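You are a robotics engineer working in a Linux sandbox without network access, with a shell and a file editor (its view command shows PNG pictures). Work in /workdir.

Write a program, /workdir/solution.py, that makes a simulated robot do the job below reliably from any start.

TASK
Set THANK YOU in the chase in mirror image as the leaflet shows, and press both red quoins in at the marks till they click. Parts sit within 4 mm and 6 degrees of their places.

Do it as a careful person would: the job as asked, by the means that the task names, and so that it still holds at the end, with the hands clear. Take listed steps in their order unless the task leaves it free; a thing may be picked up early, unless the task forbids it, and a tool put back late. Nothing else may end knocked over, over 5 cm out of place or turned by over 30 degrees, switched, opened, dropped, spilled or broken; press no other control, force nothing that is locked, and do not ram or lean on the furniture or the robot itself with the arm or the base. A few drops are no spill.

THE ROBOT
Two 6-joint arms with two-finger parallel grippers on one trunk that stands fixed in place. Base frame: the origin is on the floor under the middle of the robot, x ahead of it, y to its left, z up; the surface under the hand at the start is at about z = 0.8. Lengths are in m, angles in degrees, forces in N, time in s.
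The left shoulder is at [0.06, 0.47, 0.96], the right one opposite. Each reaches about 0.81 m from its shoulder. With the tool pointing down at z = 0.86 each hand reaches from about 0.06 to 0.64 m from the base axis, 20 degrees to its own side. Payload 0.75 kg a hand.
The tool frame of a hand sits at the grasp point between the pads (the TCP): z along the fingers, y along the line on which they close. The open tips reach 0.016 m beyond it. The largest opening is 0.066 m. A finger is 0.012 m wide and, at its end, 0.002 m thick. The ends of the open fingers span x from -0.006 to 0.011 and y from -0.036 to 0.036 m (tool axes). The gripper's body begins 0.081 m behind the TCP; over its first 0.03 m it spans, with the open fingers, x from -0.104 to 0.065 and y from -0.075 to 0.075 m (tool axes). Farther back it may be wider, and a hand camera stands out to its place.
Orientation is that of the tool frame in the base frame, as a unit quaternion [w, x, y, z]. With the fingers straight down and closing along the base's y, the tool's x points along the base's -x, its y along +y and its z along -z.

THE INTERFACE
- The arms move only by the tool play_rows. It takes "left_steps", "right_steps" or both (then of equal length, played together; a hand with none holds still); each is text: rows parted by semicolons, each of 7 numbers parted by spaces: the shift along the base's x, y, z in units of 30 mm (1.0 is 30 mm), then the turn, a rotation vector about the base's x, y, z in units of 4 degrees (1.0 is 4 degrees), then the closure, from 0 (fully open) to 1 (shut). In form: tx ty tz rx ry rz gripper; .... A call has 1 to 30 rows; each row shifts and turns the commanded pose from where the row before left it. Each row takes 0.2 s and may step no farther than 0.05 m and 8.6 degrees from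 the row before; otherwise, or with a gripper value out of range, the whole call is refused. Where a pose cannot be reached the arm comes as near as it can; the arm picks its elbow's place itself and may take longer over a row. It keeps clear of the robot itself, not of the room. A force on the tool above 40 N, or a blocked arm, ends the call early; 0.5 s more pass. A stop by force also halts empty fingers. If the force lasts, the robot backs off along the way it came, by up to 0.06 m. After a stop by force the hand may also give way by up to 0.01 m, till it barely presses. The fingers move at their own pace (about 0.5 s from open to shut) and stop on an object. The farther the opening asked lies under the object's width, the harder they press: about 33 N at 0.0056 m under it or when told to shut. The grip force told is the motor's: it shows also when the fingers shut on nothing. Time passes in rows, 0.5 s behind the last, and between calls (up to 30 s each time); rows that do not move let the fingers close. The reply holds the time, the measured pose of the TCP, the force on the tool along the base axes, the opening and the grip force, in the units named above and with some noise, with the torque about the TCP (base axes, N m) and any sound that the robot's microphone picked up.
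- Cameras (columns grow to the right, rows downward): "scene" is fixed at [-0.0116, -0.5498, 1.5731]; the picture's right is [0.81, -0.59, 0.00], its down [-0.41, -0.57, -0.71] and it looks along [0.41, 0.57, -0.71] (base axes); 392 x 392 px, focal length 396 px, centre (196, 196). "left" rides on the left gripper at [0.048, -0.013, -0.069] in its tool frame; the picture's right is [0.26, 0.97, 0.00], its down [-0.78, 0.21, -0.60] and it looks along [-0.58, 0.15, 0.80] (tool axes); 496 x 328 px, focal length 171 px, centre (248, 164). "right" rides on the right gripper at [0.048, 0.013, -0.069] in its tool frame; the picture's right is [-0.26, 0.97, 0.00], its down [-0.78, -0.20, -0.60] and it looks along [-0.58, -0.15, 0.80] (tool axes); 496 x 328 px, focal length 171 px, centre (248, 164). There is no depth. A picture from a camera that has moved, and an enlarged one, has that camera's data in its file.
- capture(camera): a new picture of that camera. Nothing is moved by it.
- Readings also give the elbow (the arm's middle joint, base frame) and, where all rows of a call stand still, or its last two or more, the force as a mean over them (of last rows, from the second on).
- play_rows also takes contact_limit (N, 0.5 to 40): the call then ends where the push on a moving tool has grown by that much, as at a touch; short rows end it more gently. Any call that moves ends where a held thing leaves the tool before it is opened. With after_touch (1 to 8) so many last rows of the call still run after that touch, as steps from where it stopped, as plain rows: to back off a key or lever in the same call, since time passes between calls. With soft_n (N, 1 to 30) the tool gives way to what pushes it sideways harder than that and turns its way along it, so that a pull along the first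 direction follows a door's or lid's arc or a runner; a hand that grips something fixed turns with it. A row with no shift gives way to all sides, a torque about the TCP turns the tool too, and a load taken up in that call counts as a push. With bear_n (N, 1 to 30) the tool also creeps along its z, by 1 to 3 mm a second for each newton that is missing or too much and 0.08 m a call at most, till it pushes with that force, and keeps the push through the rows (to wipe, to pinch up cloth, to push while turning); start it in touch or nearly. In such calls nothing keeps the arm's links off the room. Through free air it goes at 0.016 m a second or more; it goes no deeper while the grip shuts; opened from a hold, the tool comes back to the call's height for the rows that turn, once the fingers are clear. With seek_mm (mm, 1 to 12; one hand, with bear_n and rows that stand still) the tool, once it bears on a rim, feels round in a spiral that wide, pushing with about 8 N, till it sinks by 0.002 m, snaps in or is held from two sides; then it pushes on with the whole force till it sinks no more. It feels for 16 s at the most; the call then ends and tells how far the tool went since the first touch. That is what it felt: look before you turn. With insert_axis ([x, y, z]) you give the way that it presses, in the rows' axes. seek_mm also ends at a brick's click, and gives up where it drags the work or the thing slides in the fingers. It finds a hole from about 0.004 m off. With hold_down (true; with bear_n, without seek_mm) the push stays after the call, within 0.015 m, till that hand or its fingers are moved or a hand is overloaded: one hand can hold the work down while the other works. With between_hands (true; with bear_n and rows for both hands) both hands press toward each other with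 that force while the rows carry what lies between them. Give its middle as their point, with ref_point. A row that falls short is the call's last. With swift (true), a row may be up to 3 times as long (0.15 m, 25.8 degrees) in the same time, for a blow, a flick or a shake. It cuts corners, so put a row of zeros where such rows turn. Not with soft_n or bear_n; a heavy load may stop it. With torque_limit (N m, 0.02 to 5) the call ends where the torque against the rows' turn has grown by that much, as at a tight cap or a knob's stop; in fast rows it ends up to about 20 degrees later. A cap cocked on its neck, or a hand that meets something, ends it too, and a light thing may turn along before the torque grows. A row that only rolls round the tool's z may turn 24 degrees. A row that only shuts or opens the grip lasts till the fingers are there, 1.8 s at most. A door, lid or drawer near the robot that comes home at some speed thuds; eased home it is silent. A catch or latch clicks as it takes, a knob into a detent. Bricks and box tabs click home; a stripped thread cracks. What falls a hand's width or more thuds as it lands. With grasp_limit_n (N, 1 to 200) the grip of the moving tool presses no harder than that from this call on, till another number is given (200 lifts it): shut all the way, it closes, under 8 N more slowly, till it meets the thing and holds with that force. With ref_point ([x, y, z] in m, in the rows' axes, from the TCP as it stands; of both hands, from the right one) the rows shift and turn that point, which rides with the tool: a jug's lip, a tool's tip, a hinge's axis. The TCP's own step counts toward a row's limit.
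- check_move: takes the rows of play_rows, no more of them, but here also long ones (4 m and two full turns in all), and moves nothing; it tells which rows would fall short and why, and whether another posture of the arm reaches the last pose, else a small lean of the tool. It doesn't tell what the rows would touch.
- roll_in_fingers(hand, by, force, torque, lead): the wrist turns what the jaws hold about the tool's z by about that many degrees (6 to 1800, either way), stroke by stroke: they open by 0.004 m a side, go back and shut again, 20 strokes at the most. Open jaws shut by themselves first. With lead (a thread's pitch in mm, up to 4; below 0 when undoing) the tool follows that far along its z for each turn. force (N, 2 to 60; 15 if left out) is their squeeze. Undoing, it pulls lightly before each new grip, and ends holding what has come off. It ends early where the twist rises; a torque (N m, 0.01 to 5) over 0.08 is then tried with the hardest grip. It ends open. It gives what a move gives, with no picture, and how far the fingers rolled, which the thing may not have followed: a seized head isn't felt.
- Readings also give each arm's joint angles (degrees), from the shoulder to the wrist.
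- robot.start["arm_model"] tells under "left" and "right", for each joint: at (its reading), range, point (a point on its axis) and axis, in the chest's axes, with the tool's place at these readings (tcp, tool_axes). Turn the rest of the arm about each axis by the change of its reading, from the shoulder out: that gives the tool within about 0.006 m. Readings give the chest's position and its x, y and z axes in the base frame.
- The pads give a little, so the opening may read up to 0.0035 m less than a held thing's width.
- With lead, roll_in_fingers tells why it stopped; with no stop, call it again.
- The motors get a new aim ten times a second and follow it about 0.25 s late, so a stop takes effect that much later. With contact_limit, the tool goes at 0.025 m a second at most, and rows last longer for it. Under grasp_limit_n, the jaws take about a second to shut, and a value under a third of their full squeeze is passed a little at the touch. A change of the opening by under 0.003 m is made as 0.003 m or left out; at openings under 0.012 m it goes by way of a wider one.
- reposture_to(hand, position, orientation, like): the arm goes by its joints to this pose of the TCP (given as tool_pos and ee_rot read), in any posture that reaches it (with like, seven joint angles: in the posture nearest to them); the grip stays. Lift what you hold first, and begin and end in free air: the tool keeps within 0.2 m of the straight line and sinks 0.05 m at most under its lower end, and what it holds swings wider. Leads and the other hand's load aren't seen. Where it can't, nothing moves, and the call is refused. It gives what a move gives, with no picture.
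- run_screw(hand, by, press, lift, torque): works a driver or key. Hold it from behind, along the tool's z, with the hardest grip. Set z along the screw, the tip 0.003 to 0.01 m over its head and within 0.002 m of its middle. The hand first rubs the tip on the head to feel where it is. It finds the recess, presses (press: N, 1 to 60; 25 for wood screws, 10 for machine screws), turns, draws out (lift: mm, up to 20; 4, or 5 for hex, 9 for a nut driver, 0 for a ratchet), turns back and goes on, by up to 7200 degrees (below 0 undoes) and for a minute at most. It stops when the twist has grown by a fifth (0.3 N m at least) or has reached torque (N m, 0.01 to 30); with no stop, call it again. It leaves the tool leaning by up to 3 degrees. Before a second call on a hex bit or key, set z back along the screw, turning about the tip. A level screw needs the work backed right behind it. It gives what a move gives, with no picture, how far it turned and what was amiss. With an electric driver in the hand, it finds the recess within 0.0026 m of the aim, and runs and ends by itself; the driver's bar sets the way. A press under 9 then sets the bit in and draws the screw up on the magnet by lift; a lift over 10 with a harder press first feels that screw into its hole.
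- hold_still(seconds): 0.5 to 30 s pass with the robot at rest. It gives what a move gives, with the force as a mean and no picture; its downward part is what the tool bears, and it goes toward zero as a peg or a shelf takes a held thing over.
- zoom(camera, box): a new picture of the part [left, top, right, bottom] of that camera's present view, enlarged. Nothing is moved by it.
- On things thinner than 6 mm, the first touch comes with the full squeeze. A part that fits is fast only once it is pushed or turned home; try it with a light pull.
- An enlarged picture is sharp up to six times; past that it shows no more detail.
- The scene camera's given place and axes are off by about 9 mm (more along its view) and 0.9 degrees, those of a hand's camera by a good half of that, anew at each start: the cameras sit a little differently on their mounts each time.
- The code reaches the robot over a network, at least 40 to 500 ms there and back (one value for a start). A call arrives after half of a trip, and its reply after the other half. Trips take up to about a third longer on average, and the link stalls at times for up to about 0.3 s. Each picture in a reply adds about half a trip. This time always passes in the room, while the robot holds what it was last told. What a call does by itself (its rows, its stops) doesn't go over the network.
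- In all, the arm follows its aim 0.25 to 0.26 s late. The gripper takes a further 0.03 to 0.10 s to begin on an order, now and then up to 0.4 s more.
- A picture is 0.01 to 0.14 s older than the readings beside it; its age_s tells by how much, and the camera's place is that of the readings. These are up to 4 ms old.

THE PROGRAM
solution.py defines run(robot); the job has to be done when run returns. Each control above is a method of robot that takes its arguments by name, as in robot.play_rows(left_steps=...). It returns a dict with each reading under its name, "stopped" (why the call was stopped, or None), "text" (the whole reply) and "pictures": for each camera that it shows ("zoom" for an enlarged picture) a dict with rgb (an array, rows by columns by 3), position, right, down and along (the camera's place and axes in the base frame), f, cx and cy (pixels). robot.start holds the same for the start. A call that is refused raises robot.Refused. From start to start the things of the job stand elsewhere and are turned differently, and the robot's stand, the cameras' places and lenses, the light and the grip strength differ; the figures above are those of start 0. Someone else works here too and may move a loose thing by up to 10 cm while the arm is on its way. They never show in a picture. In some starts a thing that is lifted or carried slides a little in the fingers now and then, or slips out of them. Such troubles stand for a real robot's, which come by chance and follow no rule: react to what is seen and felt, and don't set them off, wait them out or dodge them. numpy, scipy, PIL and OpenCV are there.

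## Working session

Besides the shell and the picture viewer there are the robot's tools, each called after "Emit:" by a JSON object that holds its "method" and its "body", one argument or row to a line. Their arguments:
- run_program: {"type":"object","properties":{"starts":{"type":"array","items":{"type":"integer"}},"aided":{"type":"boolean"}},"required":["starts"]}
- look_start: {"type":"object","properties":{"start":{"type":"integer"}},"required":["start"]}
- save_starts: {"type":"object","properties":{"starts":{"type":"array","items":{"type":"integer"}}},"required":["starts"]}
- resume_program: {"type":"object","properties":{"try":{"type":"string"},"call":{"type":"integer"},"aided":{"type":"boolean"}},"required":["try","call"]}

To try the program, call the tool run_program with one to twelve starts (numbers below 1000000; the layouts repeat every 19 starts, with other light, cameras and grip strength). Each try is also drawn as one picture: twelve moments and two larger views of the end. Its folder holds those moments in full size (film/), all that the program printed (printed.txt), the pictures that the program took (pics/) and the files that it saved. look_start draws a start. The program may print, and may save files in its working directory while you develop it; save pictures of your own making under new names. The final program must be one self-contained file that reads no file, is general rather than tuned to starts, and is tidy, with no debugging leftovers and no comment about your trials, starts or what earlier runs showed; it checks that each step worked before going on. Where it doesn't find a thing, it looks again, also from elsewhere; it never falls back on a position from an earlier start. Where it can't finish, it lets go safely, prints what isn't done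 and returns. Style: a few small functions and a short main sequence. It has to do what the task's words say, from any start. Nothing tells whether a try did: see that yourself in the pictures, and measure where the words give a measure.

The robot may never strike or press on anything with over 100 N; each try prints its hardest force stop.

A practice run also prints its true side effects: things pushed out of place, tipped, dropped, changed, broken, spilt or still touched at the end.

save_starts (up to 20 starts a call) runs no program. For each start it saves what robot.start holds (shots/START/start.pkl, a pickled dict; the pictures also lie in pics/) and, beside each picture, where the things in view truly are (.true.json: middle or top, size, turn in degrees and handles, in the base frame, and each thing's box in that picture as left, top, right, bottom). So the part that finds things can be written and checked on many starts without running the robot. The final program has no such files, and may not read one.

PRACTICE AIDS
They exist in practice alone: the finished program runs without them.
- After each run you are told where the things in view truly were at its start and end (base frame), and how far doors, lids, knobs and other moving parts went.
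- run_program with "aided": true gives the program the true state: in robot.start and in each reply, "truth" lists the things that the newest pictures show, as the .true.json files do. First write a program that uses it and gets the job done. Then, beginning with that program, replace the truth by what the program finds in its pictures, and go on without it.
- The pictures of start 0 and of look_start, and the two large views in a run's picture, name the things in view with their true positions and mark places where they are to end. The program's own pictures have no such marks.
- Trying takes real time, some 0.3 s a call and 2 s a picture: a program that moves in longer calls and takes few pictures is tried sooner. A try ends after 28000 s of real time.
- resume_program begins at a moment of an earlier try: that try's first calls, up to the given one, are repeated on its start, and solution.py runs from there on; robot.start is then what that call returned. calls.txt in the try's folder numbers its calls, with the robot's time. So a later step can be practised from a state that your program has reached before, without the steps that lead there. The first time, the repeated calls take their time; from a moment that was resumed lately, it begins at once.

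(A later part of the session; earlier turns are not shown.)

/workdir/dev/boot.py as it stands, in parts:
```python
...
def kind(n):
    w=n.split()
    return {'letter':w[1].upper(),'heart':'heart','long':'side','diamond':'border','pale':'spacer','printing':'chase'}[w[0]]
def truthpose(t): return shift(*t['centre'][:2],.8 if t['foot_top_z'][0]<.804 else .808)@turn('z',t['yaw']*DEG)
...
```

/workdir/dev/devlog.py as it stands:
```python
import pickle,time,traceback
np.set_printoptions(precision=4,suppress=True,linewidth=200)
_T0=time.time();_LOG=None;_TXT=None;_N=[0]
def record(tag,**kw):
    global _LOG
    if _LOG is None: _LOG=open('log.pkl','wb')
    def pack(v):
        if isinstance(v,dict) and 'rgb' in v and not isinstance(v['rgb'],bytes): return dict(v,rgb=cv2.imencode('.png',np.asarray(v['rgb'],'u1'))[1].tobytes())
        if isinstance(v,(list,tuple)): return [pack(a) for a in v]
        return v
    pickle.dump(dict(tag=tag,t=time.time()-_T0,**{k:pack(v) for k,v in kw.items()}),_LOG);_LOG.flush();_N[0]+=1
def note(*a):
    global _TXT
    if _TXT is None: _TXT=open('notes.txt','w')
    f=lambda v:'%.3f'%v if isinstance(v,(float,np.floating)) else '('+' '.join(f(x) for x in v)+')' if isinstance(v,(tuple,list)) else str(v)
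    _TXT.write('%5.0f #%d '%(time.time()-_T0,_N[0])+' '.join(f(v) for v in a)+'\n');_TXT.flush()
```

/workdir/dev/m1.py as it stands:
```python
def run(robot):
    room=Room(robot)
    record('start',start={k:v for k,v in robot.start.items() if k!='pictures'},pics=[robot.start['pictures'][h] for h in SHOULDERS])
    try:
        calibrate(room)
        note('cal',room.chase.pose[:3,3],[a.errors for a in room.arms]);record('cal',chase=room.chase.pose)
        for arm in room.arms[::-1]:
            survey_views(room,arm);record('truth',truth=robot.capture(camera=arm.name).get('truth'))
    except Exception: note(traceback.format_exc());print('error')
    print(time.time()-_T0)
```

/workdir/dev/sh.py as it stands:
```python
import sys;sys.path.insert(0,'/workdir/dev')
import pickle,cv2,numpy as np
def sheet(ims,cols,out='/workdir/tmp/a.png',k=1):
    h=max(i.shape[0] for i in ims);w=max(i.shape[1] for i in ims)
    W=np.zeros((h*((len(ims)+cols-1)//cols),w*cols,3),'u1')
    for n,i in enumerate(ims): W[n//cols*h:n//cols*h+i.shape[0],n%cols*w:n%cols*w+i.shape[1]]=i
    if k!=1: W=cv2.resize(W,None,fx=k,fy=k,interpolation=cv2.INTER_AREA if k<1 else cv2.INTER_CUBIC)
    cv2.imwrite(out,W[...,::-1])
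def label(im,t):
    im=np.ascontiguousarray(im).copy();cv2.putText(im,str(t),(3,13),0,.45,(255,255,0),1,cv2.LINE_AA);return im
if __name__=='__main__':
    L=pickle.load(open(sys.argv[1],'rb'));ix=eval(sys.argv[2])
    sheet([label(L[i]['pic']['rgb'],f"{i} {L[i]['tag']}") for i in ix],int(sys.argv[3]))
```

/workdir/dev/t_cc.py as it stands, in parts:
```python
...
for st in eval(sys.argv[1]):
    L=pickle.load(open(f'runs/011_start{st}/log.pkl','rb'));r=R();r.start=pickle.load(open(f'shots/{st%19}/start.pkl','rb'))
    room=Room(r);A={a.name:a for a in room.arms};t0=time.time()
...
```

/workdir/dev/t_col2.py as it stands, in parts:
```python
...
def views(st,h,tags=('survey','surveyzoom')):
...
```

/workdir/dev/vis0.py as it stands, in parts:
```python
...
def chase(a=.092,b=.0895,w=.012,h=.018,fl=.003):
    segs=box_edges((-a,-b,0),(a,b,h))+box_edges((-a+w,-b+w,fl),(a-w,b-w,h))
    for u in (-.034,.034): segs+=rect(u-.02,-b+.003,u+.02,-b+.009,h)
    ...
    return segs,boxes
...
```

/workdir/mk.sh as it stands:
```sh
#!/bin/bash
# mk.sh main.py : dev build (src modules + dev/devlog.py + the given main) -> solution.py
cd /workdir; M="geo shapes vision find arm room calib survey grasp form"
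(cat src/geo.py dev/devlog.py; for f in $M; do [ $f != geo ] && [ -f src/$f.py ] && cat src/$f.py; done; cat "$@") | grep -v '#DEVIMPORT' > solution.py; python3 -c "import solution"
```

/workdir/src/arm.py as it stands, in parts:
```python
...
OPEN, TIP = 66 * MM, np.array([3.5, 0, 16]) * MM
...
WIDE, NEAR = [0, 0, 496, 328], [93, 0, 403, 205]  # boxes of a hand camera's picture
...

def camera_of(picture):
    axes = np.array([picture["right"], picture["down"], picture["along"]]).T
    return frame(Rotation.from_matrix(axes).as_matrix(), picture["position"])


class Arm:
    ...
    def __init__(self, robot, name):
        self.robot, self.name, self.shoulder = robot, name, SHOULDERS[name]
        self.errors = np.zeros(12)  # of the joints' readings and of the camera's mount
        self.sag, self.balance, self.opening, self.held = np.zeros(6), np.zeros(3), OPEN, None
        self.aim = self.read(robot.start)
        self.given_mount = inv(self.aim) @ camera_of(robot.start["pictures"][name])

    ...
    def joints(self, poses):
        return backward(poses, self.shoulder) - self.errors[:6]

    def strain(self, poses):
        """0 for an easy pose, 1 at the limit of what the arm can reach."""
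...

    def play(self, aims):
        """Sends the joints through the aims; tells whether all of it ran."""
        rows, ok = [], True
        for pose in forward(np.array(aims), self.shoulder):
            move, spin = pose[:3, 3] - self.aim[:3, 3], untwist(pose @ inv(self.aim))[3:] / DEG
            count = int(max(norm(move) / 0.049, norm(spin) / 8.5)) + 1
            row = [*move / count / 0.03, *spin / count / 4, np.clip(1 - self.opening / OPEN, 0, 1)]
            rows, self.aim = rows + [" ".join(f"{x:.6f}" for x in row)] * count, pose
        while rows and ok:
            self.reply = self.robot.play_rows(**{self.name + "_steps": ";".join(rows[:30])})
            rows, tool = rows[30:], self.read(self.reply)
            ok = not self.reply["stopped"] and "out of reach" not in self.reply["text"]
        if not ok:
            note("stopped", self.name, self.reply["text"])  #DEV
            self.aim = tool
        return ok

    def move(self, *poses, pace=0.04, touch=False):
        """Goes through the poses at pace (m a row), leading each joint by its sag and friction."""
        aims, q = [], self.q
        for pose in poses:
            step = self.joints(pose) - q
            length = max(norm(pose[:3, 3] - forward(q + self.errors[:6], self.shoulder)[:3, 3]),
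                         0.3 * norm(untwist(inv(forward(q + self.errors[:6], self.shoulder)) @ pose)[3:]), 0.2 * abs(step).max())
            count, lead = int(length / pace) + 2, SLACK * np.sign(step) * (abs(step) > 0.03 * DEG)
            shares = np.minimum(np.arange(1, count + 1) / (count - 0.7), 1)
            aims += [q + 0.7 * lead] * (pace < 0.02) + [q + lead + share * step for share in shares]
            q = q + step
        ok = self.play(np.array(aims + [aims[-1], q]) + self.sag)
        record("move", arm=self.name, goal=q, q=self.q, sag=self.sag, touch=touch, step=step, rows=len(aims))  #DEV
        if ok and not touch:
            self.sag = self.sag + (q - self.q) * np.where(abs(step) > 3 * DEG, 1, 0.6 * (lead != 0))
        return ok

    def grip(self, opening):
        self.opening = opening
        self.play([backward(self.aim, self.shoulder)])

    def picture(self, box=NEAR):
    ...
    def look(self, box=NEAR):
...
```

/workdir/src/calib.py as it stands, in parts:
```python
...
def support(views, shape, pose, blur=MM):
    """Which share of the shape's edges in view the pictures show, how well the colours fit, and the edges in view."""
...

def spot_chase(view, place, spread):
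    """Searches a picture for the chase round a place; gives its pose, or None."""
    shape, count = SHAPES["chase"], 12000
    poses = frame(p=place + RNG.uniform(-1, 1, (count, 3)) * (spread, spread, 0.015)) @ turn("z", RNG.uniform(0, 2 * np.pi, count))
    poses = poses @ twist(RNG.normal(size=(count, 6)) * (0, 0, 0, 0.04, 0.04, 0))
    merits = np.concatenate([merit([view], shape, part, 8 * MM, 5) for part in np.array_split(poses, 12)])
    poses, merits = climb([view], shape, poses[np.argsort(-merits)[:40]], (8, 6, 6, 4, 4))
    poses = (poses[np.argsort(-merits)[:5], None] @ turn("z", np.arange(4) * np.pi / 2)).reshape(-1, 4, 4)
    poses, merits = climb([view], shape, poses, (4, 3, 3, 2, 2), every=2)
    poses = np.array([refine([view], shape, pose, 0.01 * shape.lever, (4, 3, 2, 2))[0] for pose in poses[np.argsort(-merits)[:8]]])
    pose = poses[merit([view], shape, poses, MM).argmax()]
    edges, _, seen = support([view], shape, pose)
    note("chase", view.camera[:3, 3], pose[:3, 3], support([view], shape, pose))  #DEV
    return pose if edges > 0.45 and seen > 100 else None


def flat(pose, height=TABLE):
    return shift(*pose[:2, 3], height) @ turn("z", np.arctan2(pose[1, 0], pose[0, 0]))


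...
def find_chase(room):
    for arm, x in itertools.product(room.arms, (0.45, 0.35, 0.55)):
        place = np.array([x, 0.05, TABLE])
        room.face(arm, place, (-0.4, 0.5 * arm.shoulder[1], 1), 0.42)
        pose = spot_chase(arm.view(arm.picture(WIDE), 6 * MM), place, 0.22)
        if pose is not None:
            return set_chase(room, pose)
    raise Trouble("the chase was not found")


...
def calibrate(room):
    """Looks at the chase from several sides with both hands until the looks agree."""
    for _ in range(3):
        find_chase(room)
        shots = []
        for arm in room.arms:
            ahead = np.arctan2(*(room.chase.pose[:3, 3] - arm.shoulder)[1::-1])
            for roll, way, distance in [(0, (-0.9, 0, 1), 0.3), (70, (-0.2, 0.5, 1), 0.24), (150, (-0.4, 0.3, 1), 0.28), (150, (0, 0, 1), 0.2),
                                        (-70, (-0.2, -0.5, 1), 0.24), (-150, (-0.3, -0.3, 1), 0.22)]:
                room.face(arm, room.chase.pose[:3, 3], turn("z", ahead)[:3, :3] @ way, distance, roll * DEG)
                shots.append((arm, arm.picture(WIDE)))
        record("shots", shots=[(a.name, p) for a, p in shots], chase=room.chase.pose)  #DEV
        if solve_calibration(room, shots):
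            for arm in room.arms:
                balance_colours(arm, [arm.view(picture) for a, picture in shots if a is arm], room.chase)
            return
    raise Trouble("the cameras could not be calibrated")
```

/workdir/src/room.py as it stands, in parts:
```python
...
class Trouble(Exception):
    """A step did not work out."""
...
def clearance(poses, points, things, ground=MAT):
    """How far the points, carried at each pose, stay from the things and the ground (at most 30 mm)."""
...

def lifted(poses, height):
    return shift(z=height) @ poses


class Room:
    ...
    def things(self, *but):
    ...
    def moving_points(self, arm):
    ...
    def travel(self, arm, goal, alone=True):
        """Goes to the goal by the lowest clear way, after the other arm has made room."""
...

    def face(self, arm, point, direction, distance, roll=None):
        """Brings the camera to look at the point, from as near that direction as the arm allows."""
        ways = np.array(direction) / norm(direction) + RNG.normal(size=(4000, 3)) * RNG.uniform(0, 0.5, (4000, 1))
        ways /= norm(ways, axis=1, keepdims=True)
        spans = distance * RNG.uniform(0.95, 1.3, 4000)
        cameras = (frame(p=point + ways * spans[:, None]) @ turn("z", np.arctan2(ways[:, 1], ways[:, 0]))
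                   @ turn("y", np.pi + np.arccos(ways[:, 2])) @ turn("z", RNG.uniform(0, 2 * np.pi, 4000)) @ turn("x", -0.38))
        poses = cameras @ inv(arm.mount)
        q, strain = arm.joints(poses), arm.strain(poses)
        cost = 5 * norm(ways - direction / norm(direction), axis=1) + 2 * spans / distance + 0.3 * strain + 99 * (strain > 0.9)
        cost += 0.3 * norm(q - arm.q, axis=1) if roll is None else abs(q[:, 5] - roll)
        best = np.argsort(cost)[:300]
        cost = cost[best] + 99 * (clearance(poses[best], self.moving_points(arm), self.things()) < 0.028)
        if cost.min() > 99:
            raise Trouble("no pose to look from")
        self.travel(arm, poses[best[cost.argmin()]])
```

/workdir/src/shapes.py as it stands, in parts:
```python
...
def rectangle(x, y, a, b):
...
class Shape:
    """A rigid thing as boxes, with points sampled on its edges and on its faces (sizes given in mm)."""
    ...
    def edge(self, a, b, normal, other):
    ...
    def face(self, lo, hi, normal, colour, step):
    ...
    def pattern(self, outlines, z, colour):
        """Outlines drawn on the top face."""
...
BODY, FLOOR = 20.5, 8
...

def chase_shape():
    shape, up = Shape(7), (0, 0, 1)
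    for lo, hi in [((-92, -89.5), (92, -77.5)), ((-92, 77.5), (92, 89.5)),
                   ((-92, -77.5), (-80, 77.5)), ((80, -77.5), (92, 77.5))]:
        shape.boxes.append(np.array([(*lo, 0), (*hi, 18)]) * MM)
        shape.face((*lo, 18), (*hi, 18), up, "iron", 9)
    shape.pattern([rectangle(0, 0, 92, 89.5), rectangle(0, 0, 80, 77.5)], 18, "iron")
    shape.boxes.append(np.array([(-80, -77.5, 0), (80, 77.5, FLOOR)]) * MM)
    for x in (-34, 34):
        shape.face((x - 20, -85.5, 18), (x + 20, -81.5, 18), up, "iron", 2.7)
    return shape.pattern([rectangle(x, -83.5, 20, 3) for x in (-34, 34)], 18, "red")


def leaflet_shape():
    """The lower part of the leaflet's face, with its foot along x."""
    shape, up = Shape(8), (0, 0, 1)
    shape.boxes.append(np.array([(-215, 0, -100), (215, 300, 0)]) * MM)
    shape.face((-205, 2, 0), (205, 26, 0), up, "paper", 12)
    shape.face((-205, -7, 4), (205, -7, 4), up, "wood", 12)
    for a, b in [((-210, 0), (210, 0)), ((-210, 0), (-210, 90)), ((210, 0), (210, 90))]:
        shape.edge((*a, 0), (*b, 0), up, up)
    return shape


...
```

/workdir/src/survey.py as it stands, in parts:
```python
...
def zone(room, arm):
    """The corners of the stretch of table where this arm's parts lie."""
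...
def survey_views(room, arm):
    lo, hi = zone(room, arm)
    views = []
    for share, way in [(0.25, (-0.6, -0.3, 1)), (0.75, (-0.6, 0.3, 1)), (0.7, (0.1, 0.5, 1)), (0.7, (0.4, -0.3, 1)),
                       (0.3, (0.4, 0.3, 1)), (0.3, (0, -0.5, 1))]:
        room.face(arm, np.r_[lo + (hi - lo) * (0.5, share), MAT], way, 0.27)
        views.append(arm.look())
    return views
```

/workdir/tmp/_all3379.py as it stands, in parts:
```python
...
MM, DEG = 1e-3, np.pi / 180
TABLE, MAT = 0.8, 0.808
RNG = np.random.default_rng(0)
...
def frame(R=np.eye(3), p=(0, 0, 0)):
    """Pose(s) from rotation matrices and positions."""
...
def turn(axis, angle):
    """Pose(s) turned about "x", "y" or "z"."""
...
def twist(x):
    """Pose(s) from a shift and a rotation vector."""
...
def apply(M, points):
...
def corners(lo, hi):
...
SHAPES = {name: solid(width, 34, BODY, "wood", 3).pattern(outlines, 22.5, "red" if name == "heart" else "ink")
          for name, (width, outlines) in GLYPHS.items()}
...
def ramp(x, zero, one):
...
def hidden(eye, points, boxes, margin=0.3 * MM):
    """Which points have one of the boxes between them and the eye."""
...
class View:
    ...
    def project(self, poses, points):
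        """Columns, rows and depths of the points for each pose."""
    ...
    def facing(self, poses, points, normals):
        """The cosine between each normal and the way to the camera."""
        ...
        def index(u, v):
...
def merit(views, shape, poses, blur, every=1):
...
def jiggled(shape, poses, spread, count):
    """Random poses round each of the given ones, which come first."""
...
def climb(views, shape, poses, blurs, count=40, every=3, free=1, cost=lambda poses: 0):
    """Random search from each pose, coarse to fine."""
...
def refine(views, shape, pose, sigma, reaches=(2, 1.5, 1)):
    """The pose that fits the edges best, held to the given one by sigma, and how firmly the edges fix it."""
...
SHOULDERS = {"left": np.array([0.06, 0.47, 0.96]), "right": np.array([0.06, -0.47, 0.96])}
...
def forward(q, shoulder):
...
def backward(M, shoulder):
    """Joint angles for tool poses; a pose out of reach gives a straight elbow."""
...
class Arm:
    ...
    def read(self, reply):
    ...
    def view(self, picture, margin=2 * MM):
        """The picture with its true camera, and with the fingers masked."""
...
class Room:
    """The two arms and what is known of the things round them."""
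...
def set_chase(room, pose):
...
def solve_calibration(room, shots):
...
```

View /workdir/runs/013_start19/film.png

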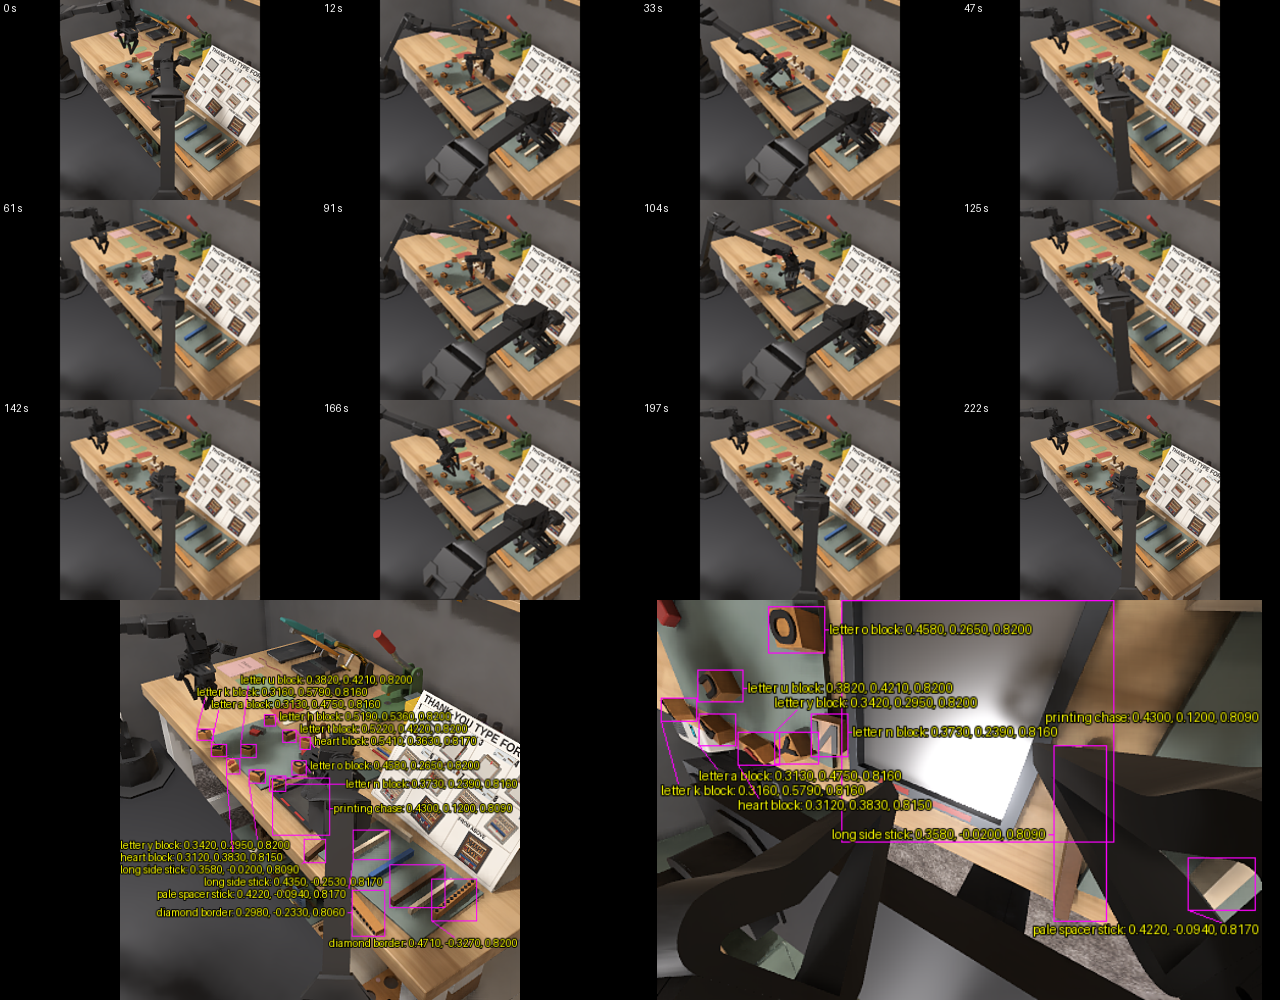

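```bash
cd /workdir && cat > dev/ld.py <<'EOF'
import sys,os;os.environ['OMP_NUM_THREADS']='1';sys.path[:0]=['/workdir/dev','/workdir']
import subprocess,pickle,glob,time
from sh import sheet,label
_M="geo shapes vision find arm room calib survey grasp form".split()
_src=''.join(open(f'/workdir/src/{m}.py').read() for m in _M if os.path.exists(f'/workdir/src/{m}.py'))
_src='\n'.join(l for l in _src.split('\n') if '#DEVIMPORT' not in l)
VERB=[False]
def note(*a):
    if VERB[0]: print(*[('%.2f'%v if isinstance(v,(float,np.floating)) else np.array(v) if isinstance(v,tuple) else v) for v in a])
def record(*a,**k): pass
open('/workdir/tmp/_all%d.py'%os.getpid(),'w').write(_src)
exec(compile(_src,'/workdir/tmp/_all%d.py'%os.getpid(),'exec'))
import atexit;atexit.register(lambda:os.remove('/workdir/tmp/_all%d.py'%os.getpid()))
np.set_printoptions(precision=2,suppress=True,linewidth=200,sign=' ',floatmode='fixed')
def unpack(v):
    if isinstance(v,dict) and isinstance(v.get('rgb'),bytes): return dict(v,rgb=cv2.imdecode(np.frombuffer(v['rgb'],'u1'),1))
    if isinstance(v,list): return [unpack(a) for a in v]
    return v
def load(run,st=None,lazy=False):
    p=run if st is None else '/workdir/runs/%03d_start%d'%(run,st)
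    f=open(p+'/log.pkl','rb');L=[]
    while 1:
        try: l=pickle.load(f)
        except Exception: return L
        L.append(l if lazy else {k:unpack(v) for k,v in l.items()})
class Fake:
    def __init__(s,l): s.start=dict(l['start'],pictures=dict(zip(SHOULDERS,unpack(l['pics']))))
def draw(v,items,k=2):
    im=cv2.resize(v.rgb,None,fx=k,fy=k,interpolation=cv2.INTER_CUBIC if k>=1 else cv2.INTER_AREA)
    for it in items:
        s,M=it[:2];col=it[2] if len(it)>2 else (0,255,255)
        P,D,A,B=s.edges.swapaxes(0,1);ok=np.maximum(v.facing(M[None],P,A),v.facing(M[None],P,B))[0]>0
        if s.boxes: ok&=~hidden((inv(M)@v.camera)[:3,3],P,s.boxes)
        if not ok.any(): continue
        u,w,_=v.project(M[None],P[ok])
        for p in np.c_[u[0],w[0]]:
            if abs(p).max()<1e4: cv2.circle(im,tuple(int(a) for a in ((p+.5)*k-.5)*16),12,col,-1,cv2.LINE_AA,4)
    return im
def kind_of(n):
    w=n.split()
    return {'letter':w[1].upper(),'heart':'heart','long':'side','diamond':'border','pale':'spacer','printing':'chase'}[w[0]]
def lookview(room,l):
    a=[a for a in room.arms if a.name==l['arm']][0];a.errors=l['errors'];a.width=l['width'];a.balance=l['balance']
    return a.view(unpack(l['picture']))
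EOF
cat > dev/t_cal4.py <<'EOF'
from ld import *
L=load(13,19);room=Room(Fake(L[0]));S=[l for l in L if l['tag']=='shots'][0]
A={a.name:a for a in room.arms};shots=[(A[n],p) for n,p in S['shots']];set_chase(room,S['chase']);VERB[0]=0
solve_calibration(room,shots)
ims=[]
for a,p in shots[5:11]:
    v=a.view(p);pose=refine([v],SHAPES['chase'],room.chase.pose,.01*SHAPES['chase'].lever,(3,2,2))[0]
    ims.append(draw(v,[(SHAPES['chase'],pose)],2)[:450,200:800])
sheet(ims,3)
EOF
python3 dev/t_cal4.py
```

```text
(no output)
```

View /workdir/tmp/a.png

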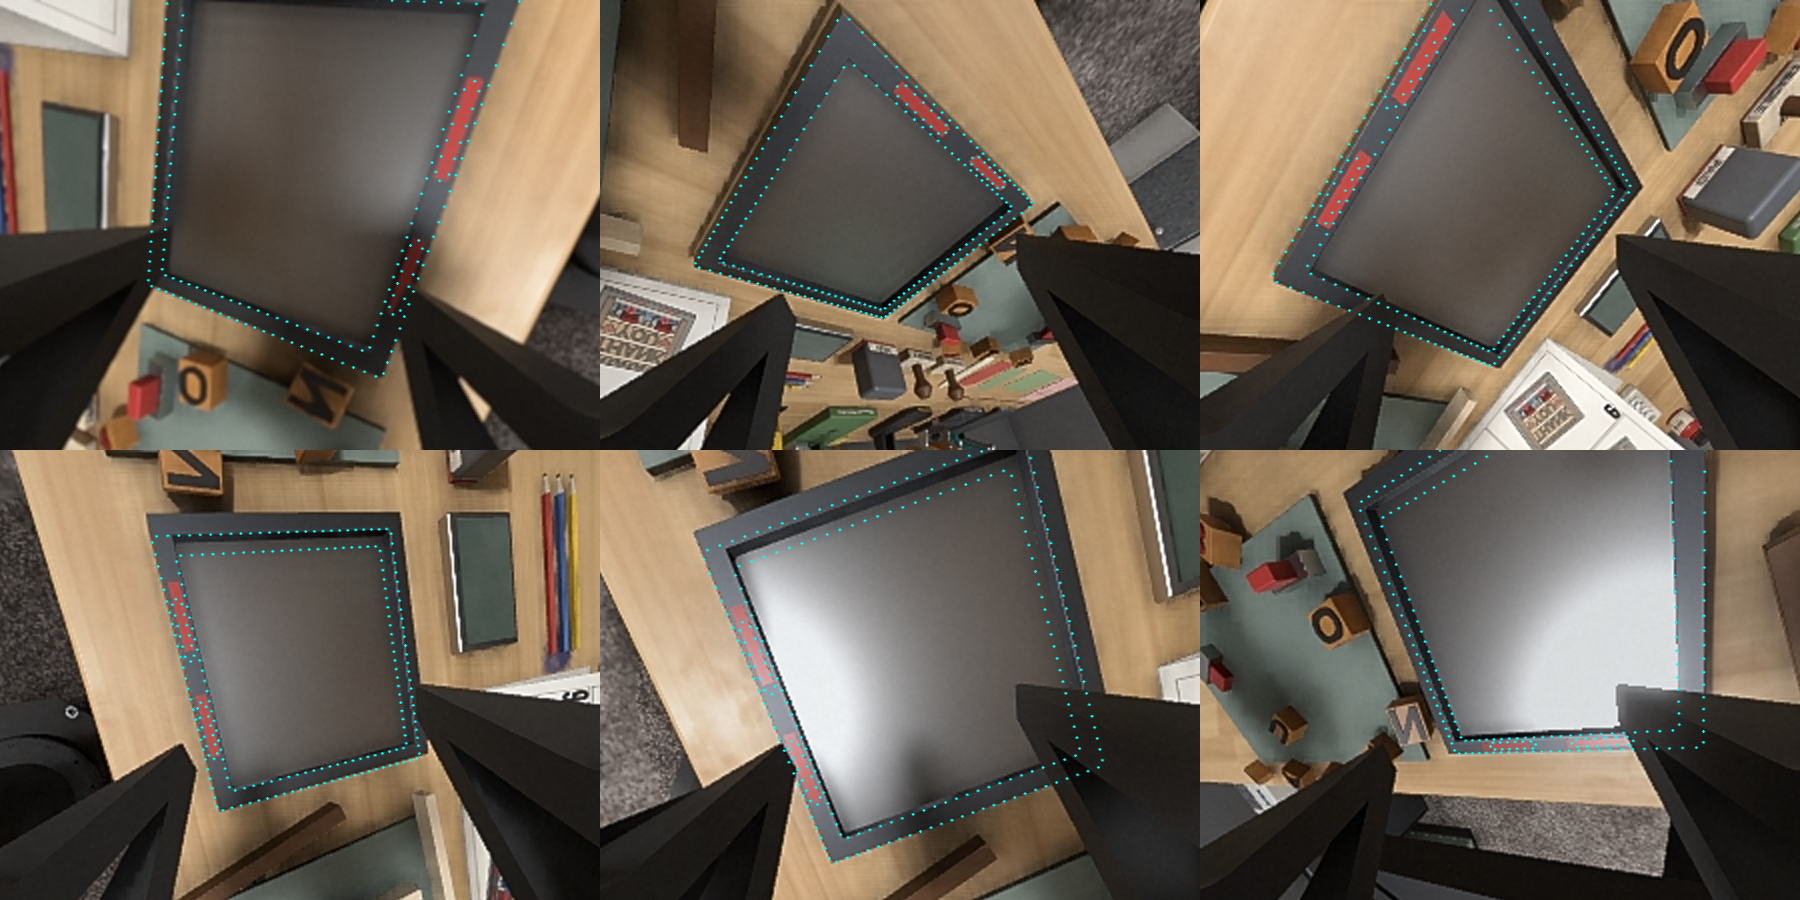

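```bash
cd /workdir && python3 - <<'EOF'
import re
s=open('src/shapes.py').read()
a=s.index('def chase_shape');b=s.index('def leaflet_shape')
s=s[:a]+'''def chase_shape():
    shape, up = Shape(7), (0, 0, 1)
    for lo, hi in [((-92, -89.5), (92, -77.5)), ((-92, 77.5), (92, 89.5)),
                   ((-92, -77.5), (-80, 77.5)), ((80, -77.5), (92, 77.5))]:
        shape.boxes.append(np.array([(*lo, 0), (*hi, 18)]) * MM)
        shape.face((*lo, 18), (*hi, 18), up, "iron", 6)
    shape.boxes.append(np.array([(-80, -77.5, 0), (80, 77.5, FLOOR)]) * MM)
    for x in (-34, 34):
        shape.face((x - 20, -85.5, 18), (x + 20, -81.5, 18), up, "iron", 2.7)
    shape.pattern([rectangle(x, -83.5, 20, 3) for x in (-34, 34)], 18, "red")
    for outline, foot, way in [(rectangle(0, 0, 92, 89.5), 0, 1), (rectangle(0, 0, 80, 77.5), FLOOR, -1)]:
        for a, b in zip(np.array(outline), np.roll(outline, -1, 0)):
            out = way * np.cross([*(b - a), 0], up) / norm(b - a)
            shape.edge((*a, 18), (*b, 18), up, up)
            shape.edge((*a, foot), (*b, foot), out, out)
            for z, normal in [(0, 4 * out), (18, -4 * out)] * (way > 0):  # the table beside the frame
                shape.face((*a, z) + 3 * out, (*b, z) + 3 * out, normal, "wood", 5)
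    return shape


'''+s[b:]
open('src/shapes.py','w').write(s)

s=open('src/calib.py').read()
a=s.index('def spot_chase');b=s.index('def flat(')
s=s[:a]+'''def polish(views, shape, poses, spread, rounds=3, count=12):
    """Fits the edges again and again from poses scattered round the best one so far."""
    for _ in range(rounds):
        poses = np.array([refine(views, shape, pose, 10 * MM * shape.lever, (4, 3, 2))[0] for pose in poses])
        poses = jiggled(shape, poses[[merit(views, shape, poses, MM).argmax()]], spread * shape.lever, count)[0]
    return poses[0]


def spot_chase(view, place, spread):
    """Searches a picture for the chase round a place; gives its pose, or None."""
    shape, count = SHAPES["chase"], 12000
    poses = frame(p=place + RNG.uniform(-1, 1, (count, 3)) * (spread, spread, 0.015)) @ turn("z", RNG.uniform(0, 2 * np.pi, count))
    poses = poses @ twist(RNG.normal(size=(count, 6)) * (0, 0, 0, 0.04, 0.04, 0))
    merits = np.concatenate([merit([view], shape, part, 8 * MM, 5) for part in np.array_split(poses, 12)])
    poses, merits = climb([view], shape, poses[np.argsort(-merits)[:40]], (8, 6, 6, 4, 4))
    poses = (poses[np.argsort(-merits)[:5], None] @ turn("z", np.arange(4) * np.pi / 2)).reshape(-1, 4, 4)
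    poses, merits = climb([view], shape, poses, (4, 3, 3, 2, 2), every=2)
    pose = polish([view], shape, poses[np.argsort(-merits)[:8]], 3 * MM)
    edges, _, seen = support([view], shape, pose)
    note("chase", view.camera[:3, 3], pose[:3, 3], support([view], shape, pose))  #DEV
    return pose if edges > 0.45 and seen > 100 else None


'''+s[b:]
open('src/calib.py','w').write(s)
EOF
cat > dev/t_cal4.py <<'EOF'
from ld import *
for st in eval(sys.argv[2]):
  L=load(int(sys.argv[1]),st)
  for S in [l for l in L if l['tag']=='shots']:
    room=Room(Fake(L[0]));t0=time.time()
    A={a.name:a for a in room.arms};shots=[(A[n],p) for n,p in S['shots']];set_chase(room,S['chase'])
    note=lambda *a: a[0]=='misfit' and print(a[1])
    ok=solve_calibration(room,shots)
    tr=[t for t in L[0]['start']['truth'] if 'chase' in t['name']][0]
    print(st,ok,(room.chase.pose[:2,3]-tr['centre'][:2])*1e3,'%.0fs'%(time.time()-t0),np.array([support([a.view(p)],SHAPES['chase'],room.chase.pose)[0] for a,p in shots]))
    for a in room.arms: print('   ',a.errors/np.r_[[DEG]*6,[MM]*3,[DEG]*3])
ims=[]
for a,p in shots:
    v=a.view(p);ims.append(draw(v,[(SHAPES['chase'],room.chase.pose)],1.5)[:340,150:600])
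sheet(ims,4)
EOF
python3 dev/t_cal4.py 13 [20,19]
```

```text
20 True [-4.32  6.00] 9s [ 0.55  0.60  0.64  0.63  0.67  0.70  0.55  0.70  0.65  0.66  0.62  0.64]
    [-0.00  0.04  0.16  2.55  3.30  2.76 -0.66 -7.18 -6.27  0.12  0.28  0.00]
    [ 0.31 -0.18  0.07  0.66 -0.01  0.34  4.17 -3.21  3.26 -0.31 -0.04  0.21]
19 True [ 7.36 -1.88] 9s [ 0.57  0.62  0.65  0.60  0.64  0.63  0.57  0.61  0.65  0.62  0.63  0.58]
    [ 0.33 -0.24 -0.06 -0.88 -1.72  3.55  2.53  0.88  1.00  0.15  0.05  0.05]
    [-0.21 -0.04 -0.13 -0.44 -1.04  0.93 -0.67 -0.94 -1.06 -0.35 -0.27  0.24]
19 True [ 6.54 -2.11] 9s [ 0.58  0.62  0.65  0.61  0.64  0.63  0.61  0.61  0.64  0.60  0.63  0.62]
    [ 0.24 -0.26 -0.01 -0.87 -1.76  3.52  2.35  1.22  1.11  0.19  0.09  0.01]
    [-0.19 -0.12  0.01 -0.42 -1.07  0.87 -0.73 -0.56 -0.95 -0.29 -0.28  0.23]
19 True [ 6.07 -2.09] 9s [ 0.58  0.64  0.65  0.64  0.67  0.65  0.63  0.60  0.65  0.61  0.61  0.63]
    [ 0.22 -0.36  0.16 -0.86 -1.86  3.53  2.14  1.18  1.17  0.19  0.18 -0.01]
    [-0.14 -0.06 -0.12 -0.47 -0.97  0.95 -1.01 -0.49 -0.88 -0.31 -0.23  0.26]
```

```bash
cd /workdir && sed -i 's/^    note=lambda.*/    import ld;ld.note=lambda *a: a[0]=="misfit" and print(a[1])/' dev/t_cal4.py && python3 dev/t_cal4.py 13 [20] && ./mk.sh dev/m1.py && python3 - <<'EOF'
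import sys;sys.path.insert(0,'dev')
from ld import *
L=load(13,20);room=Room(Fake(L[0]))
sheet([label(l['picture']['rgb'],l['arm']) for l in L if l['tag']=='look'],4,k=.62)
print([l['picture']['rgb'].shape for l in L if l['tag']=='look'][0],[l['picture']['f'] for l in L if l['tag']=='look'][0])
E=np.array([(l['goal']-l['q'])/DEG for l in L if l['tag']=='move']);print(np.sqrt((E[5:]**2).mean(0)))
print(np.array([l['sag']/DEG for l in L if l['tag']=='move' and l['arm']=='left']))
EOF
```

```text
[ 1.68  1.13  1.32  0.53  0.93  1.05  0.86  0.64  1.28  0.74  1.59  0.86  0.35  0.63]
[ 1.59  1.12  1.30  0.54  0.91  1.07  0.84  0.66  1.23  0.74  0.80  0.82  0.35  0.72]
20 True [-4.32  6.00] 9s [ 0.55  0.60  0.64  0.63  0.67  0.70  0.55  0.70  0.65  0.66  0.62  0.64]
    [-0.00  0.04  0.16  2.55  3.30  2.76 -0.66 -7.18 -6.27  0.12  0.28  0.00]
    [ 0.31 -0.18  0.07  0.66 -0.01  0.34  4.17 -3.21  3.26 -0.31 -0.04  0.21]
(328, 496, 3) 273.7
[ 0.36  1.08  1.54  1.09  1.30  1.07]
[[ 0.00  0.00  0.00  0.00  0.00  0.00]
 [-0.08 -0.09  0.05  0.10  0.19  0.16]
 [-0.26 -0.81  0.16  0.96 -0.47 -1.45]
 [ 0.13 -2.64  3.61 -0.81 -3.87  1.08]
 [ 0.08 -1.65  2.30 -0.49 -3.45  0.77]
 [ 0.25 -2.24  3.10 -0.25 -3.90  0.28]
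 [ 0.22 -1.43  1.71 -0.66 -1.00  0.39]
 [ 0.33 -1.18  0.90 -1.06 -1.51  1.14]
 [-0.65  0.51  1.24  0.82 -1.19 -0.72]
 [-0.00 -0.18 -0.34 -0.30 -0.37 -0.02]
 [-0.32  0.45 -0.03  0.42 -0.41  0.14]
 [ 0.19  0.07 -0.46 -0.54  0.25  0.75]
 [ 0.48 -1.69  2.17 -1.12 -2.18  0.18]
 [ 0.31 -1.62  1.50 -1.25 -1.17  1.29]]
```

View /workdir/tmp/a.png

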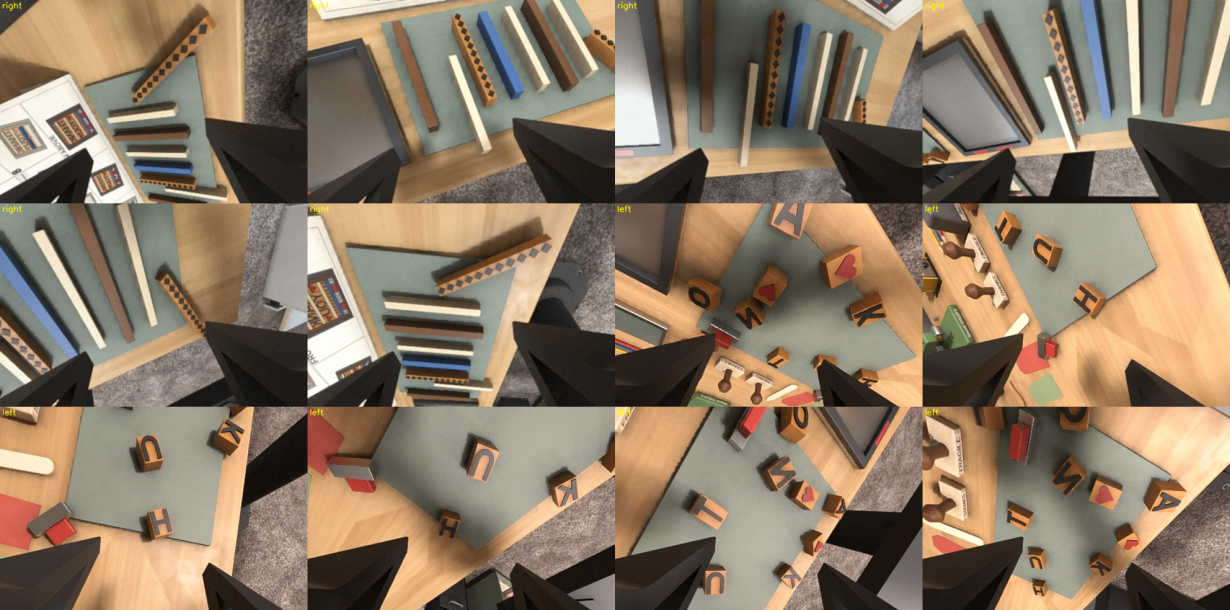

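```bash
cd /workdir && cat > dev/t_sag.py <<'EOF'
from ld import *
def gravity(q):
    # horizontal levers of the masses about each joint
    q=np.moveaxis(q,-1,0);a=q[1];b=q[1]+q[2]
    T=turn('y',b)@turn('z',q[3]);W=T@turn('y',q[4]);E=W@turn('z',q[5])
    z,x=E[...,:3,2],E[...,:3,0]
    tq=lambda ax,v:-np.cross(ax,v)[...,2]
    y=np.array([0,1.,0])
    return dict(sa=np.sin(a),ca=np.cos(a),sb=np.sin(b),hz=z[...,0],hx=x[...,0],z4=tq(T[...,:3,2],z),x4=tq(T[...,:3,2],x),z5=tq(T[...,:3,1],z),x5=tq(T[...,:3,1],x),x6=tq(z,x))
rows=[]
for p in sorted(glob.glob('runs/01[3-9]_start*')):
    for l in load(p,lazy=True):
        if l['tag']=='move' and not l['touch']: rows.append((l['q'],l.get('aim',l['goal']+l['sag'])-l['q'],l['step'],p,l['arm']))
q,d,s=(np.array([r[i] for r in rows]) for i in range(3));G=gravity(q);d=d/DEG;print(len(q))
for j,names in enumerate([[],['sa','ca','sb','hz','hx'],['sb','hz','hx'],['z4','x4'],['z5','x5'],['x6']]):
    X=np.array([G[n] for n in names]+[np.sign(s[:,j]),np.ones(len(q))]).T;ok=abs(s[:,j])>3*DEG
    c=np.linalg.lstsq(X[ok],d[ok,j],rcond=None)[0];print(j,names,c,'sd %.2f -> %.2f'%(d[ok,j].std(),(d[:,j]-X@c)[ok].std()))
EOF
python3 dev/t_sag.py
```

```text
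73
0 [] [-0.10 -0.04] sd 0.36 -> 0.35
1 ['sa', 'ca', 'sb', 'hz', 'hx'] [-1.61  0.27 -5.66  0.46 -0.47  0.16  4.93] sd 0.99 -> 0.43
2 ['sb', 'hz', 'hx'] [ 16.99  -0.78   1.27   0.31 -15.37] sd 1.44 -> 1.02
3 ['z4', 'x4'] [-0.52 -0.35 -0.26  0.15] sd 1.04 -> 0.99
4 ['z5', 'x5'] [ 0.10 -1.29 -0.11 -1.55] sd 1.39 -> 1.03
5 ['x6'] [-0.59 -0.30 -0.02] sd 1.02 -> 0.97
```

```bash
cd /workdir && cat >> dev/t_sag.py <<'EOF'
NAMES=[[],['sa','sb','hz','hx'],['sb','hz','hx'],['z4','x4'],['z5','x5'],['x6']]
keys=sorted({r[3:] for r in rows});ix=np.array([keys.index(r[3:]) for r in rows]);sh=np.array([SHOULDERS[r[4]] for r in rows])
A=forward(q+d*DEG,np.zeros(3))
def res(x,show=0):
    x=x.reshape(-1,6)[ix];B=frame(p=x[:,:3]*MM)@A@twist(np.c_[0*x[:,:3],x[:,3:]*DEG]);dd=(backward(B,np.zeros(3))-q)/DEG;out=[]
    for j,names in enumerate(NAMES):
        X=np.array([G[n] for n in names]+[np.sign(s[:,j])]).T;ok=abs(s[:,j])>3*DEG
        c=np.linalg.lstsq(X[ok],dd[ok,j],rcond=None)[0];out.append((dd[:,j]-X@c)[ok])
        if show: print(j,names,c,'sd %.2f'%out[-1].std())
    return np.concatenate(out)
x=least_squares(res,np.zeros(6*len(keys)),loss='soft_l1',f_scale=.3).x;res(x,1)
for k,v in list(zip(keys,x.reshape(-1,6)))[:8]:
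    st=load(k[0],lazy=True)[0]['start'];print(k,v,np.array(st[k[1]+'_ee_rot'])*114.6)
EOF
python3 dev/t_sag.py | tail -10; grep -h reposture runs/0*/calls.txt | head -3
```

```text
0 [] [-0.02] sd 0.17
1 ['sa', 'sb', 'hz', 'hx'] [-1.19 -0.43 -0.02  0.05  0.04] sd 0.20
2 ['sb', 'hz', 'hx'] [-0.44 -0.58  0.00  0.22] sd 0.24
3 ['z4', 'x4'] [-0.40 -0.04 -0.02] sd 0.18
4 ['z5', 'x5'] [-0.22 -0.00 -0.06] sd 0.19
5 ['x6'] [ 0.01 -0.09] sd 0.25
('runs/013_start19', 'left') [-0.21  0.44  5.95  0.80 -0.48 -0.03] [ -0.46   0.11 114.60   0.69]
('runs/013_start19', 'right') [ 0.67  2.00  9.47 -1.04 -0.63  0.11] [ -0.46  -0.23 114.60  -0.92]
('runs/013_start20', 'left') [ 1.05 -0.51  8.51  0.79 -0.68  0.05] [ -0.57   0.23 114.60   0.69]
('runs/013_start20', 'right') [ 0.69  1.68  7.12 -1.01 -0.66 -0.06] [ -0.46  -0.23 114.60  -0.69]
```

```bash
cd /workdir && python3 - <<'EOF'
s=open('src/arm.py').read()
s=s.replace('''def camera_of(picture):''','''def sag(q):
    """How far gravity holds each joint off its aim."""
    forearm = turn("y", q[1] + q[2]) @ turn("z", q[3])
    hand = (forearm @ turn("y", q[4]))[:3, 2]
    return DEG * np.array([0, -1.2 * np.sin(q[1]) - 0.43 * forearm[0, 2], -0.44 * forearm[0, 2] - 0.58 * hand[0],
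                           0.4 * np.cross(forearm[:3, 2], hand)[2], 0.22 * np.cross(forearm[:3, 1], hand)[2], 0])


def camera_of(picture):''')
s=s.replace('''self.sag, self.balance, self.opening, self.held = np.zeros(6), np.zeros(3), OPEN, None''','''self.moves, self.balance, self.opening, self.held = 0, np.zeros(3), OPEN, None''')
s=s.replace('''            self.aim = tool
''','''            self.aim, self.moves = tool, 0
''')
a=s.index('        ok = self.play(np.array(aims + [aims[-1], q])');b=s.index('    def grip')
s=s[:a]+'''        ok = self.play([aim + sag(aim) for aim in aims + [aims[-1], q]])
        record("move", arm=self.name, goal=q, q=self.q, aim=q + sag(q), touch=touch, step=step, rows=len(aims))  #DEV
        if ok and not touch:  # the rows are relative: learn where the command truly stands
            self.moves += 1
            self.aim = forward(q + sag(q) + (self.q - q) * max(1 / self.moves, 0.3) * (lead != 0), self.shoulder)
        return ok

'''+s[b:]
open('src/arm.py','w').write(s)

s=open('src/room.py').read()
a=s.index('    def face(')
s=s[:a]+'''    def face(self, arm, points, views=(), distance=0.2, roll=None):
        """Brings the camera to where it sees the most of the points that the views don't show well yet."""
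        count = 6000
        aims = points[RNG.integers(len(points), size=(count, 3))].mean(1)
        cameras = (frame(p=aims) @ turn("z", RNG.uniform(0, 2 * np.pi, count)) @ turn("y", np.pi - RNG.uniform(0, 1, count) ** 0.5)
                   @ frame(p=RNG.uniform(1, 1.5, (count, 1)) * (0, 0, -distance)) @ turn("z", RNG.uniform(0, 2 * np.pi, count)) @ turn("x", -0.35))
        poses = cameras @ inv(arm.mount)
        easy = arm.strain(poses) < 0.9
        cameras, poses = cameras[easy], poses[easy]
        before = 0.01 + sum(sight(view.camera[None], points, distance) for view in views)
        gain = (np.sqrt(before + sight(cameras, points, distance)) - np.sqrt(before)).mean((1, 2))
        q = arm.joints(poses)
        gain *= np.exp(-0.1 * norm(q - arm.q, axis=1) - 0.1 * arm.strain(poses) - (0 if roll is None else (q[:, 5] - roll) ** 2))
        best = poses[np.argsort(-gain)[:300]]
        best = best[clearance(best, self.moving_points(arm), self.things()) > 0.028] if len(best) else best
        if not len(best):
            raise Trouble("there is no pose to look from")
        self.travel(arm, best[0])
'''
s=s.replace('''def lifted(poses''','''def sight(cameras, points, distance):
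    """How well each hand camera sees each point, from above and from six sides."""
    x, y, z = np.moveaxis(apply(inv(cameras), points), -1, 0)
    inside = ramp(abs(x), 0.9 * z, 0.75 * z) * ramp(y, -0.95 * z, -0.8 * z) * ramp(y, 0.05 * z, -0.08 * z) * (z > 0)
    rays = cameras[:, None, :3, 3] - points
    spans = norm(rays, axis=-1)
    sides = np.r_[[(0, 0, 1.5)], turn("z", np.arange(6) * np.pi / 3)[:, :3, :3] @ (1, 0, 0.2)]
    return (inside * np.minimum(distance / spans, 1) ** 2)[..., None] * (rays / spans[..., None] @ sides.T).clip(0) ** 2


def spread(lo, hi, height, step=0.04):
    """A level grid of points between two corners."""
    return np.array(list(itertools.product(*[np.linspace(a, b, int((b - a) / step) + 2) for a, b in zip(lo, hi)], [height])))


def lifted(poses''')
open('src/room.py','w').write(s)

s=open('src/calib.py').read()
s=s.replace('''    for arm, x in itertools.product(room.arms, (0.45, 0.35, 0.55)):
        place = np.array([x, 0.05, TABLE])
        room.face(arm, place, (-0.4, 0.5 * arm.shoulder[1], 1), 0.42)
        pose = spot_chase(arm.view(arm.picture(WIDE), 6 * MM), place, 0.22)
''','''    place, views = np.array([0.45, 0.05, TABLE]), []
    for arm in room.arms * 3:
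        room.face(arm, spread(place[:2] - 0.2, place[:2] + 0.2, TABLE), views, 0.36)
        views.append(arm.view(arm.picture(WIDE), 6 * MM))
        pose = spot_chase(views[-1], place, 0.22)
''')
a=s.index('            ahead = np.arctan2');b=s.index('        record("shots"')
s=s[:a]+'''            views = []
            for roll, distance in [(0, 0.26), (70, 0.2), (150, 0.26), (110, 0.18), (-70, 0.26), (-150, 0.2)]:
                room.face(arm, apply(room.chase.pose, spread((-0.09, -0.09), (0.09, 0.09), 0.018)), views, distance, roll * DEG)
                shots.append((arm, arm.picture(WIDE)))
                views.append(arm.view(shots[-1][1]))
'''+s[b:]
s=s.replace('def polish(views, shape, poses, spread,','def polish(views, shape, poses, scatter,').replace('spread * shape.lever, count)[0]','scatter * shape.lever, count)[0]')
s=s.replace('def spot_chase(view, place, spread)','def spot_chase(view, place, radius)').replace('(spread, spread, 0.015)','(radius, radius, 0.015)')
open('src/calib.py','w').write(s)

s=open('src/survey.py').read()
a=s.index('    views = []')
s=s[:a]+'''    views = []
    for _ in range(8 if arm.name == "left" else 6):
        room.face(arm, spread(lo, hi, 0.82), views, 0.22)
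        views.append(arm.look())
    return views
'''
open('src/survey.py','w').write(s)
EOF
cat > dev/t_view.py <<'EOF'
from ld import *
L=load(13,20);room=Room(Fake(L[0]));set_chase(room,[l for l in L if l['tag']=='cal'][0]['chase'])
def tr(arm,goal,alone=True): arm.q=arm.joints(goal);print(arm.name,goal[:3,3],goal[:3,2],arm.q/DEG)
room.travel=tr
class V:
    def __init__(s,c): s.camera=c
for arm in room.arms:
    arm.look=lambda arm=arm:V(arm.pose@arm.mount);t0=time.time()
    vs=survey_views(room,arm);P=spread(*zone(room,arm),.82);print(time.time()-t0)
    print((sum(sight(v.camera[None],P,.22)[0,:,0]>.1 for v in vs)).reshape(len(set(P[:,0])),-1))
EOF
python3 dev/t_view.py
```

```text
left [ 0.39  0.19  0.97] [ 0.38  0.53 -0.76] [-56.70  24.43  81.81  37.58  90.50 -78.06]
left [ 0.46  0.63  0.95] [ 0.35 -0.86 -0.38] [ 45.32  32.47  88.01 -58.88  96.98 -41.31]
left [ 0.45  0.57  0.90] [ 0.37 -0.83 -0.43] [ 39.93  29.14 105.33 -61.24  82.91 -38.44]
left [ 0.39  0.14  0.95] [ 0.36  0.37 -0.86] [ -56.76   26.80   78.64   30.63   82.85 -101.58]
left [ 0.29  0.21  0.98] [ 0.48  0.30 -0.82] [-67.68   1.43 111.83  35.19  76.22 -81.08]
left [ 0.38  0.25  0.94] [ 0.48  0.39 -0.78] [ -54.13   10.82  109.34   41.71   68.77 -107.75]
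left [ 0.57  0.41  0.92] [-0.12 -0.81 -0.57] [ 10.47  46.22  61.65 -50.91  94.55 -67.74]
left [ 0.53  0.65  0.93] [ 0.09 -0.93 -0.36] [ 39.49  58.29  44.67 -59.07 115.29 -61.22]
0.5840296745300293
[[ 0  1  2  3  3  5  6  7  7  5  3  0  0]
 [ 0  2  3  3  5  7  7  7  7  6  5  3  0]
 [ 1  3  3  4  6  7  8  7  7  6  6  4  0]
 [ 1  3  4  5  6  7  8  7  7  6  6  2  0]
 [ 2  4  5  5  6  7  8  8  6  6  5  3  1]
 [ 2  4  5  5  6  7  8  8  6  5  3  3  3]
 [ 2  4  5  5  5  7  8  7  5  5  3  3  3]
 [ 2  3  4  5  5  7  7  6  5  3  3  3  3]
 [ 1  2  3  4  4  4  6  6  3  3  3  3  2]
 [ 0  2  3  4  4  3  4  4  3  3  3  2  2]
 [ 0  2  2  3  2  1  1  2  3  3  2  2  2]]
right [ 0.38 -0.13  0.96] [ 0.32 -0.50 -0.80] [ 59.55  34.06  65.88 -32.33  97.03  88.03]
right [ 0.55 -0.55  0.92] [ 0.03  0.94 -0.35] [-29.09  51.35  61.09  59.66 105.28  39.54]
right [ 0.43 -0.50  0.90] [-0.03  0.91 -0.41] [-29.66  32.12  99.03  51.15  95.35  13.09]
right [ 0.40 -0.57  0.92] [ 0.43  0.83 -0.36] [-46.32  23.16 115.23  62.10  86.12   1.52]
right [ 0.29 -0.14  0.93] [ 0.53 -0.38 -0.76] [ 72.47  19.12  98.36 -38.79  80.36 100.76]
right [ 0.30 -0.13  0.97] [ 0.51 -0.42 -0.75] [ 71.94  20.95  89.03 -37.81  88.41  77.37]
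0.3729288578033447
[[ 1  2  3  5  5  5  6  4  4  2  2  2  1]
 [ 1  2  5  6  6  6  6  4  4  3  2  2  2]
 [ 1  3  4  5  6  6  6  6  4  4  3  2  2]
 [ 1  2  3  5  6  6  6  6  4  4  3  3  2]
 [ 1  2  3  4  5  6  6  6  4  4  3  3  3]
 [ 1  2  3  4  4  5  5  5  5  3  3  3  2]
 [ 1  2  3  3  4  4  5  4  4  3  3  3  2]
 [ 1  2  2  3  3  4  3  3  3  2  2  2  1]
 [ 1  2  2  3  3  2  3  3  1  1  1  1  0]
 [ 1  2  2  2  1  1  1  2  1  1  1  1  0]]
```

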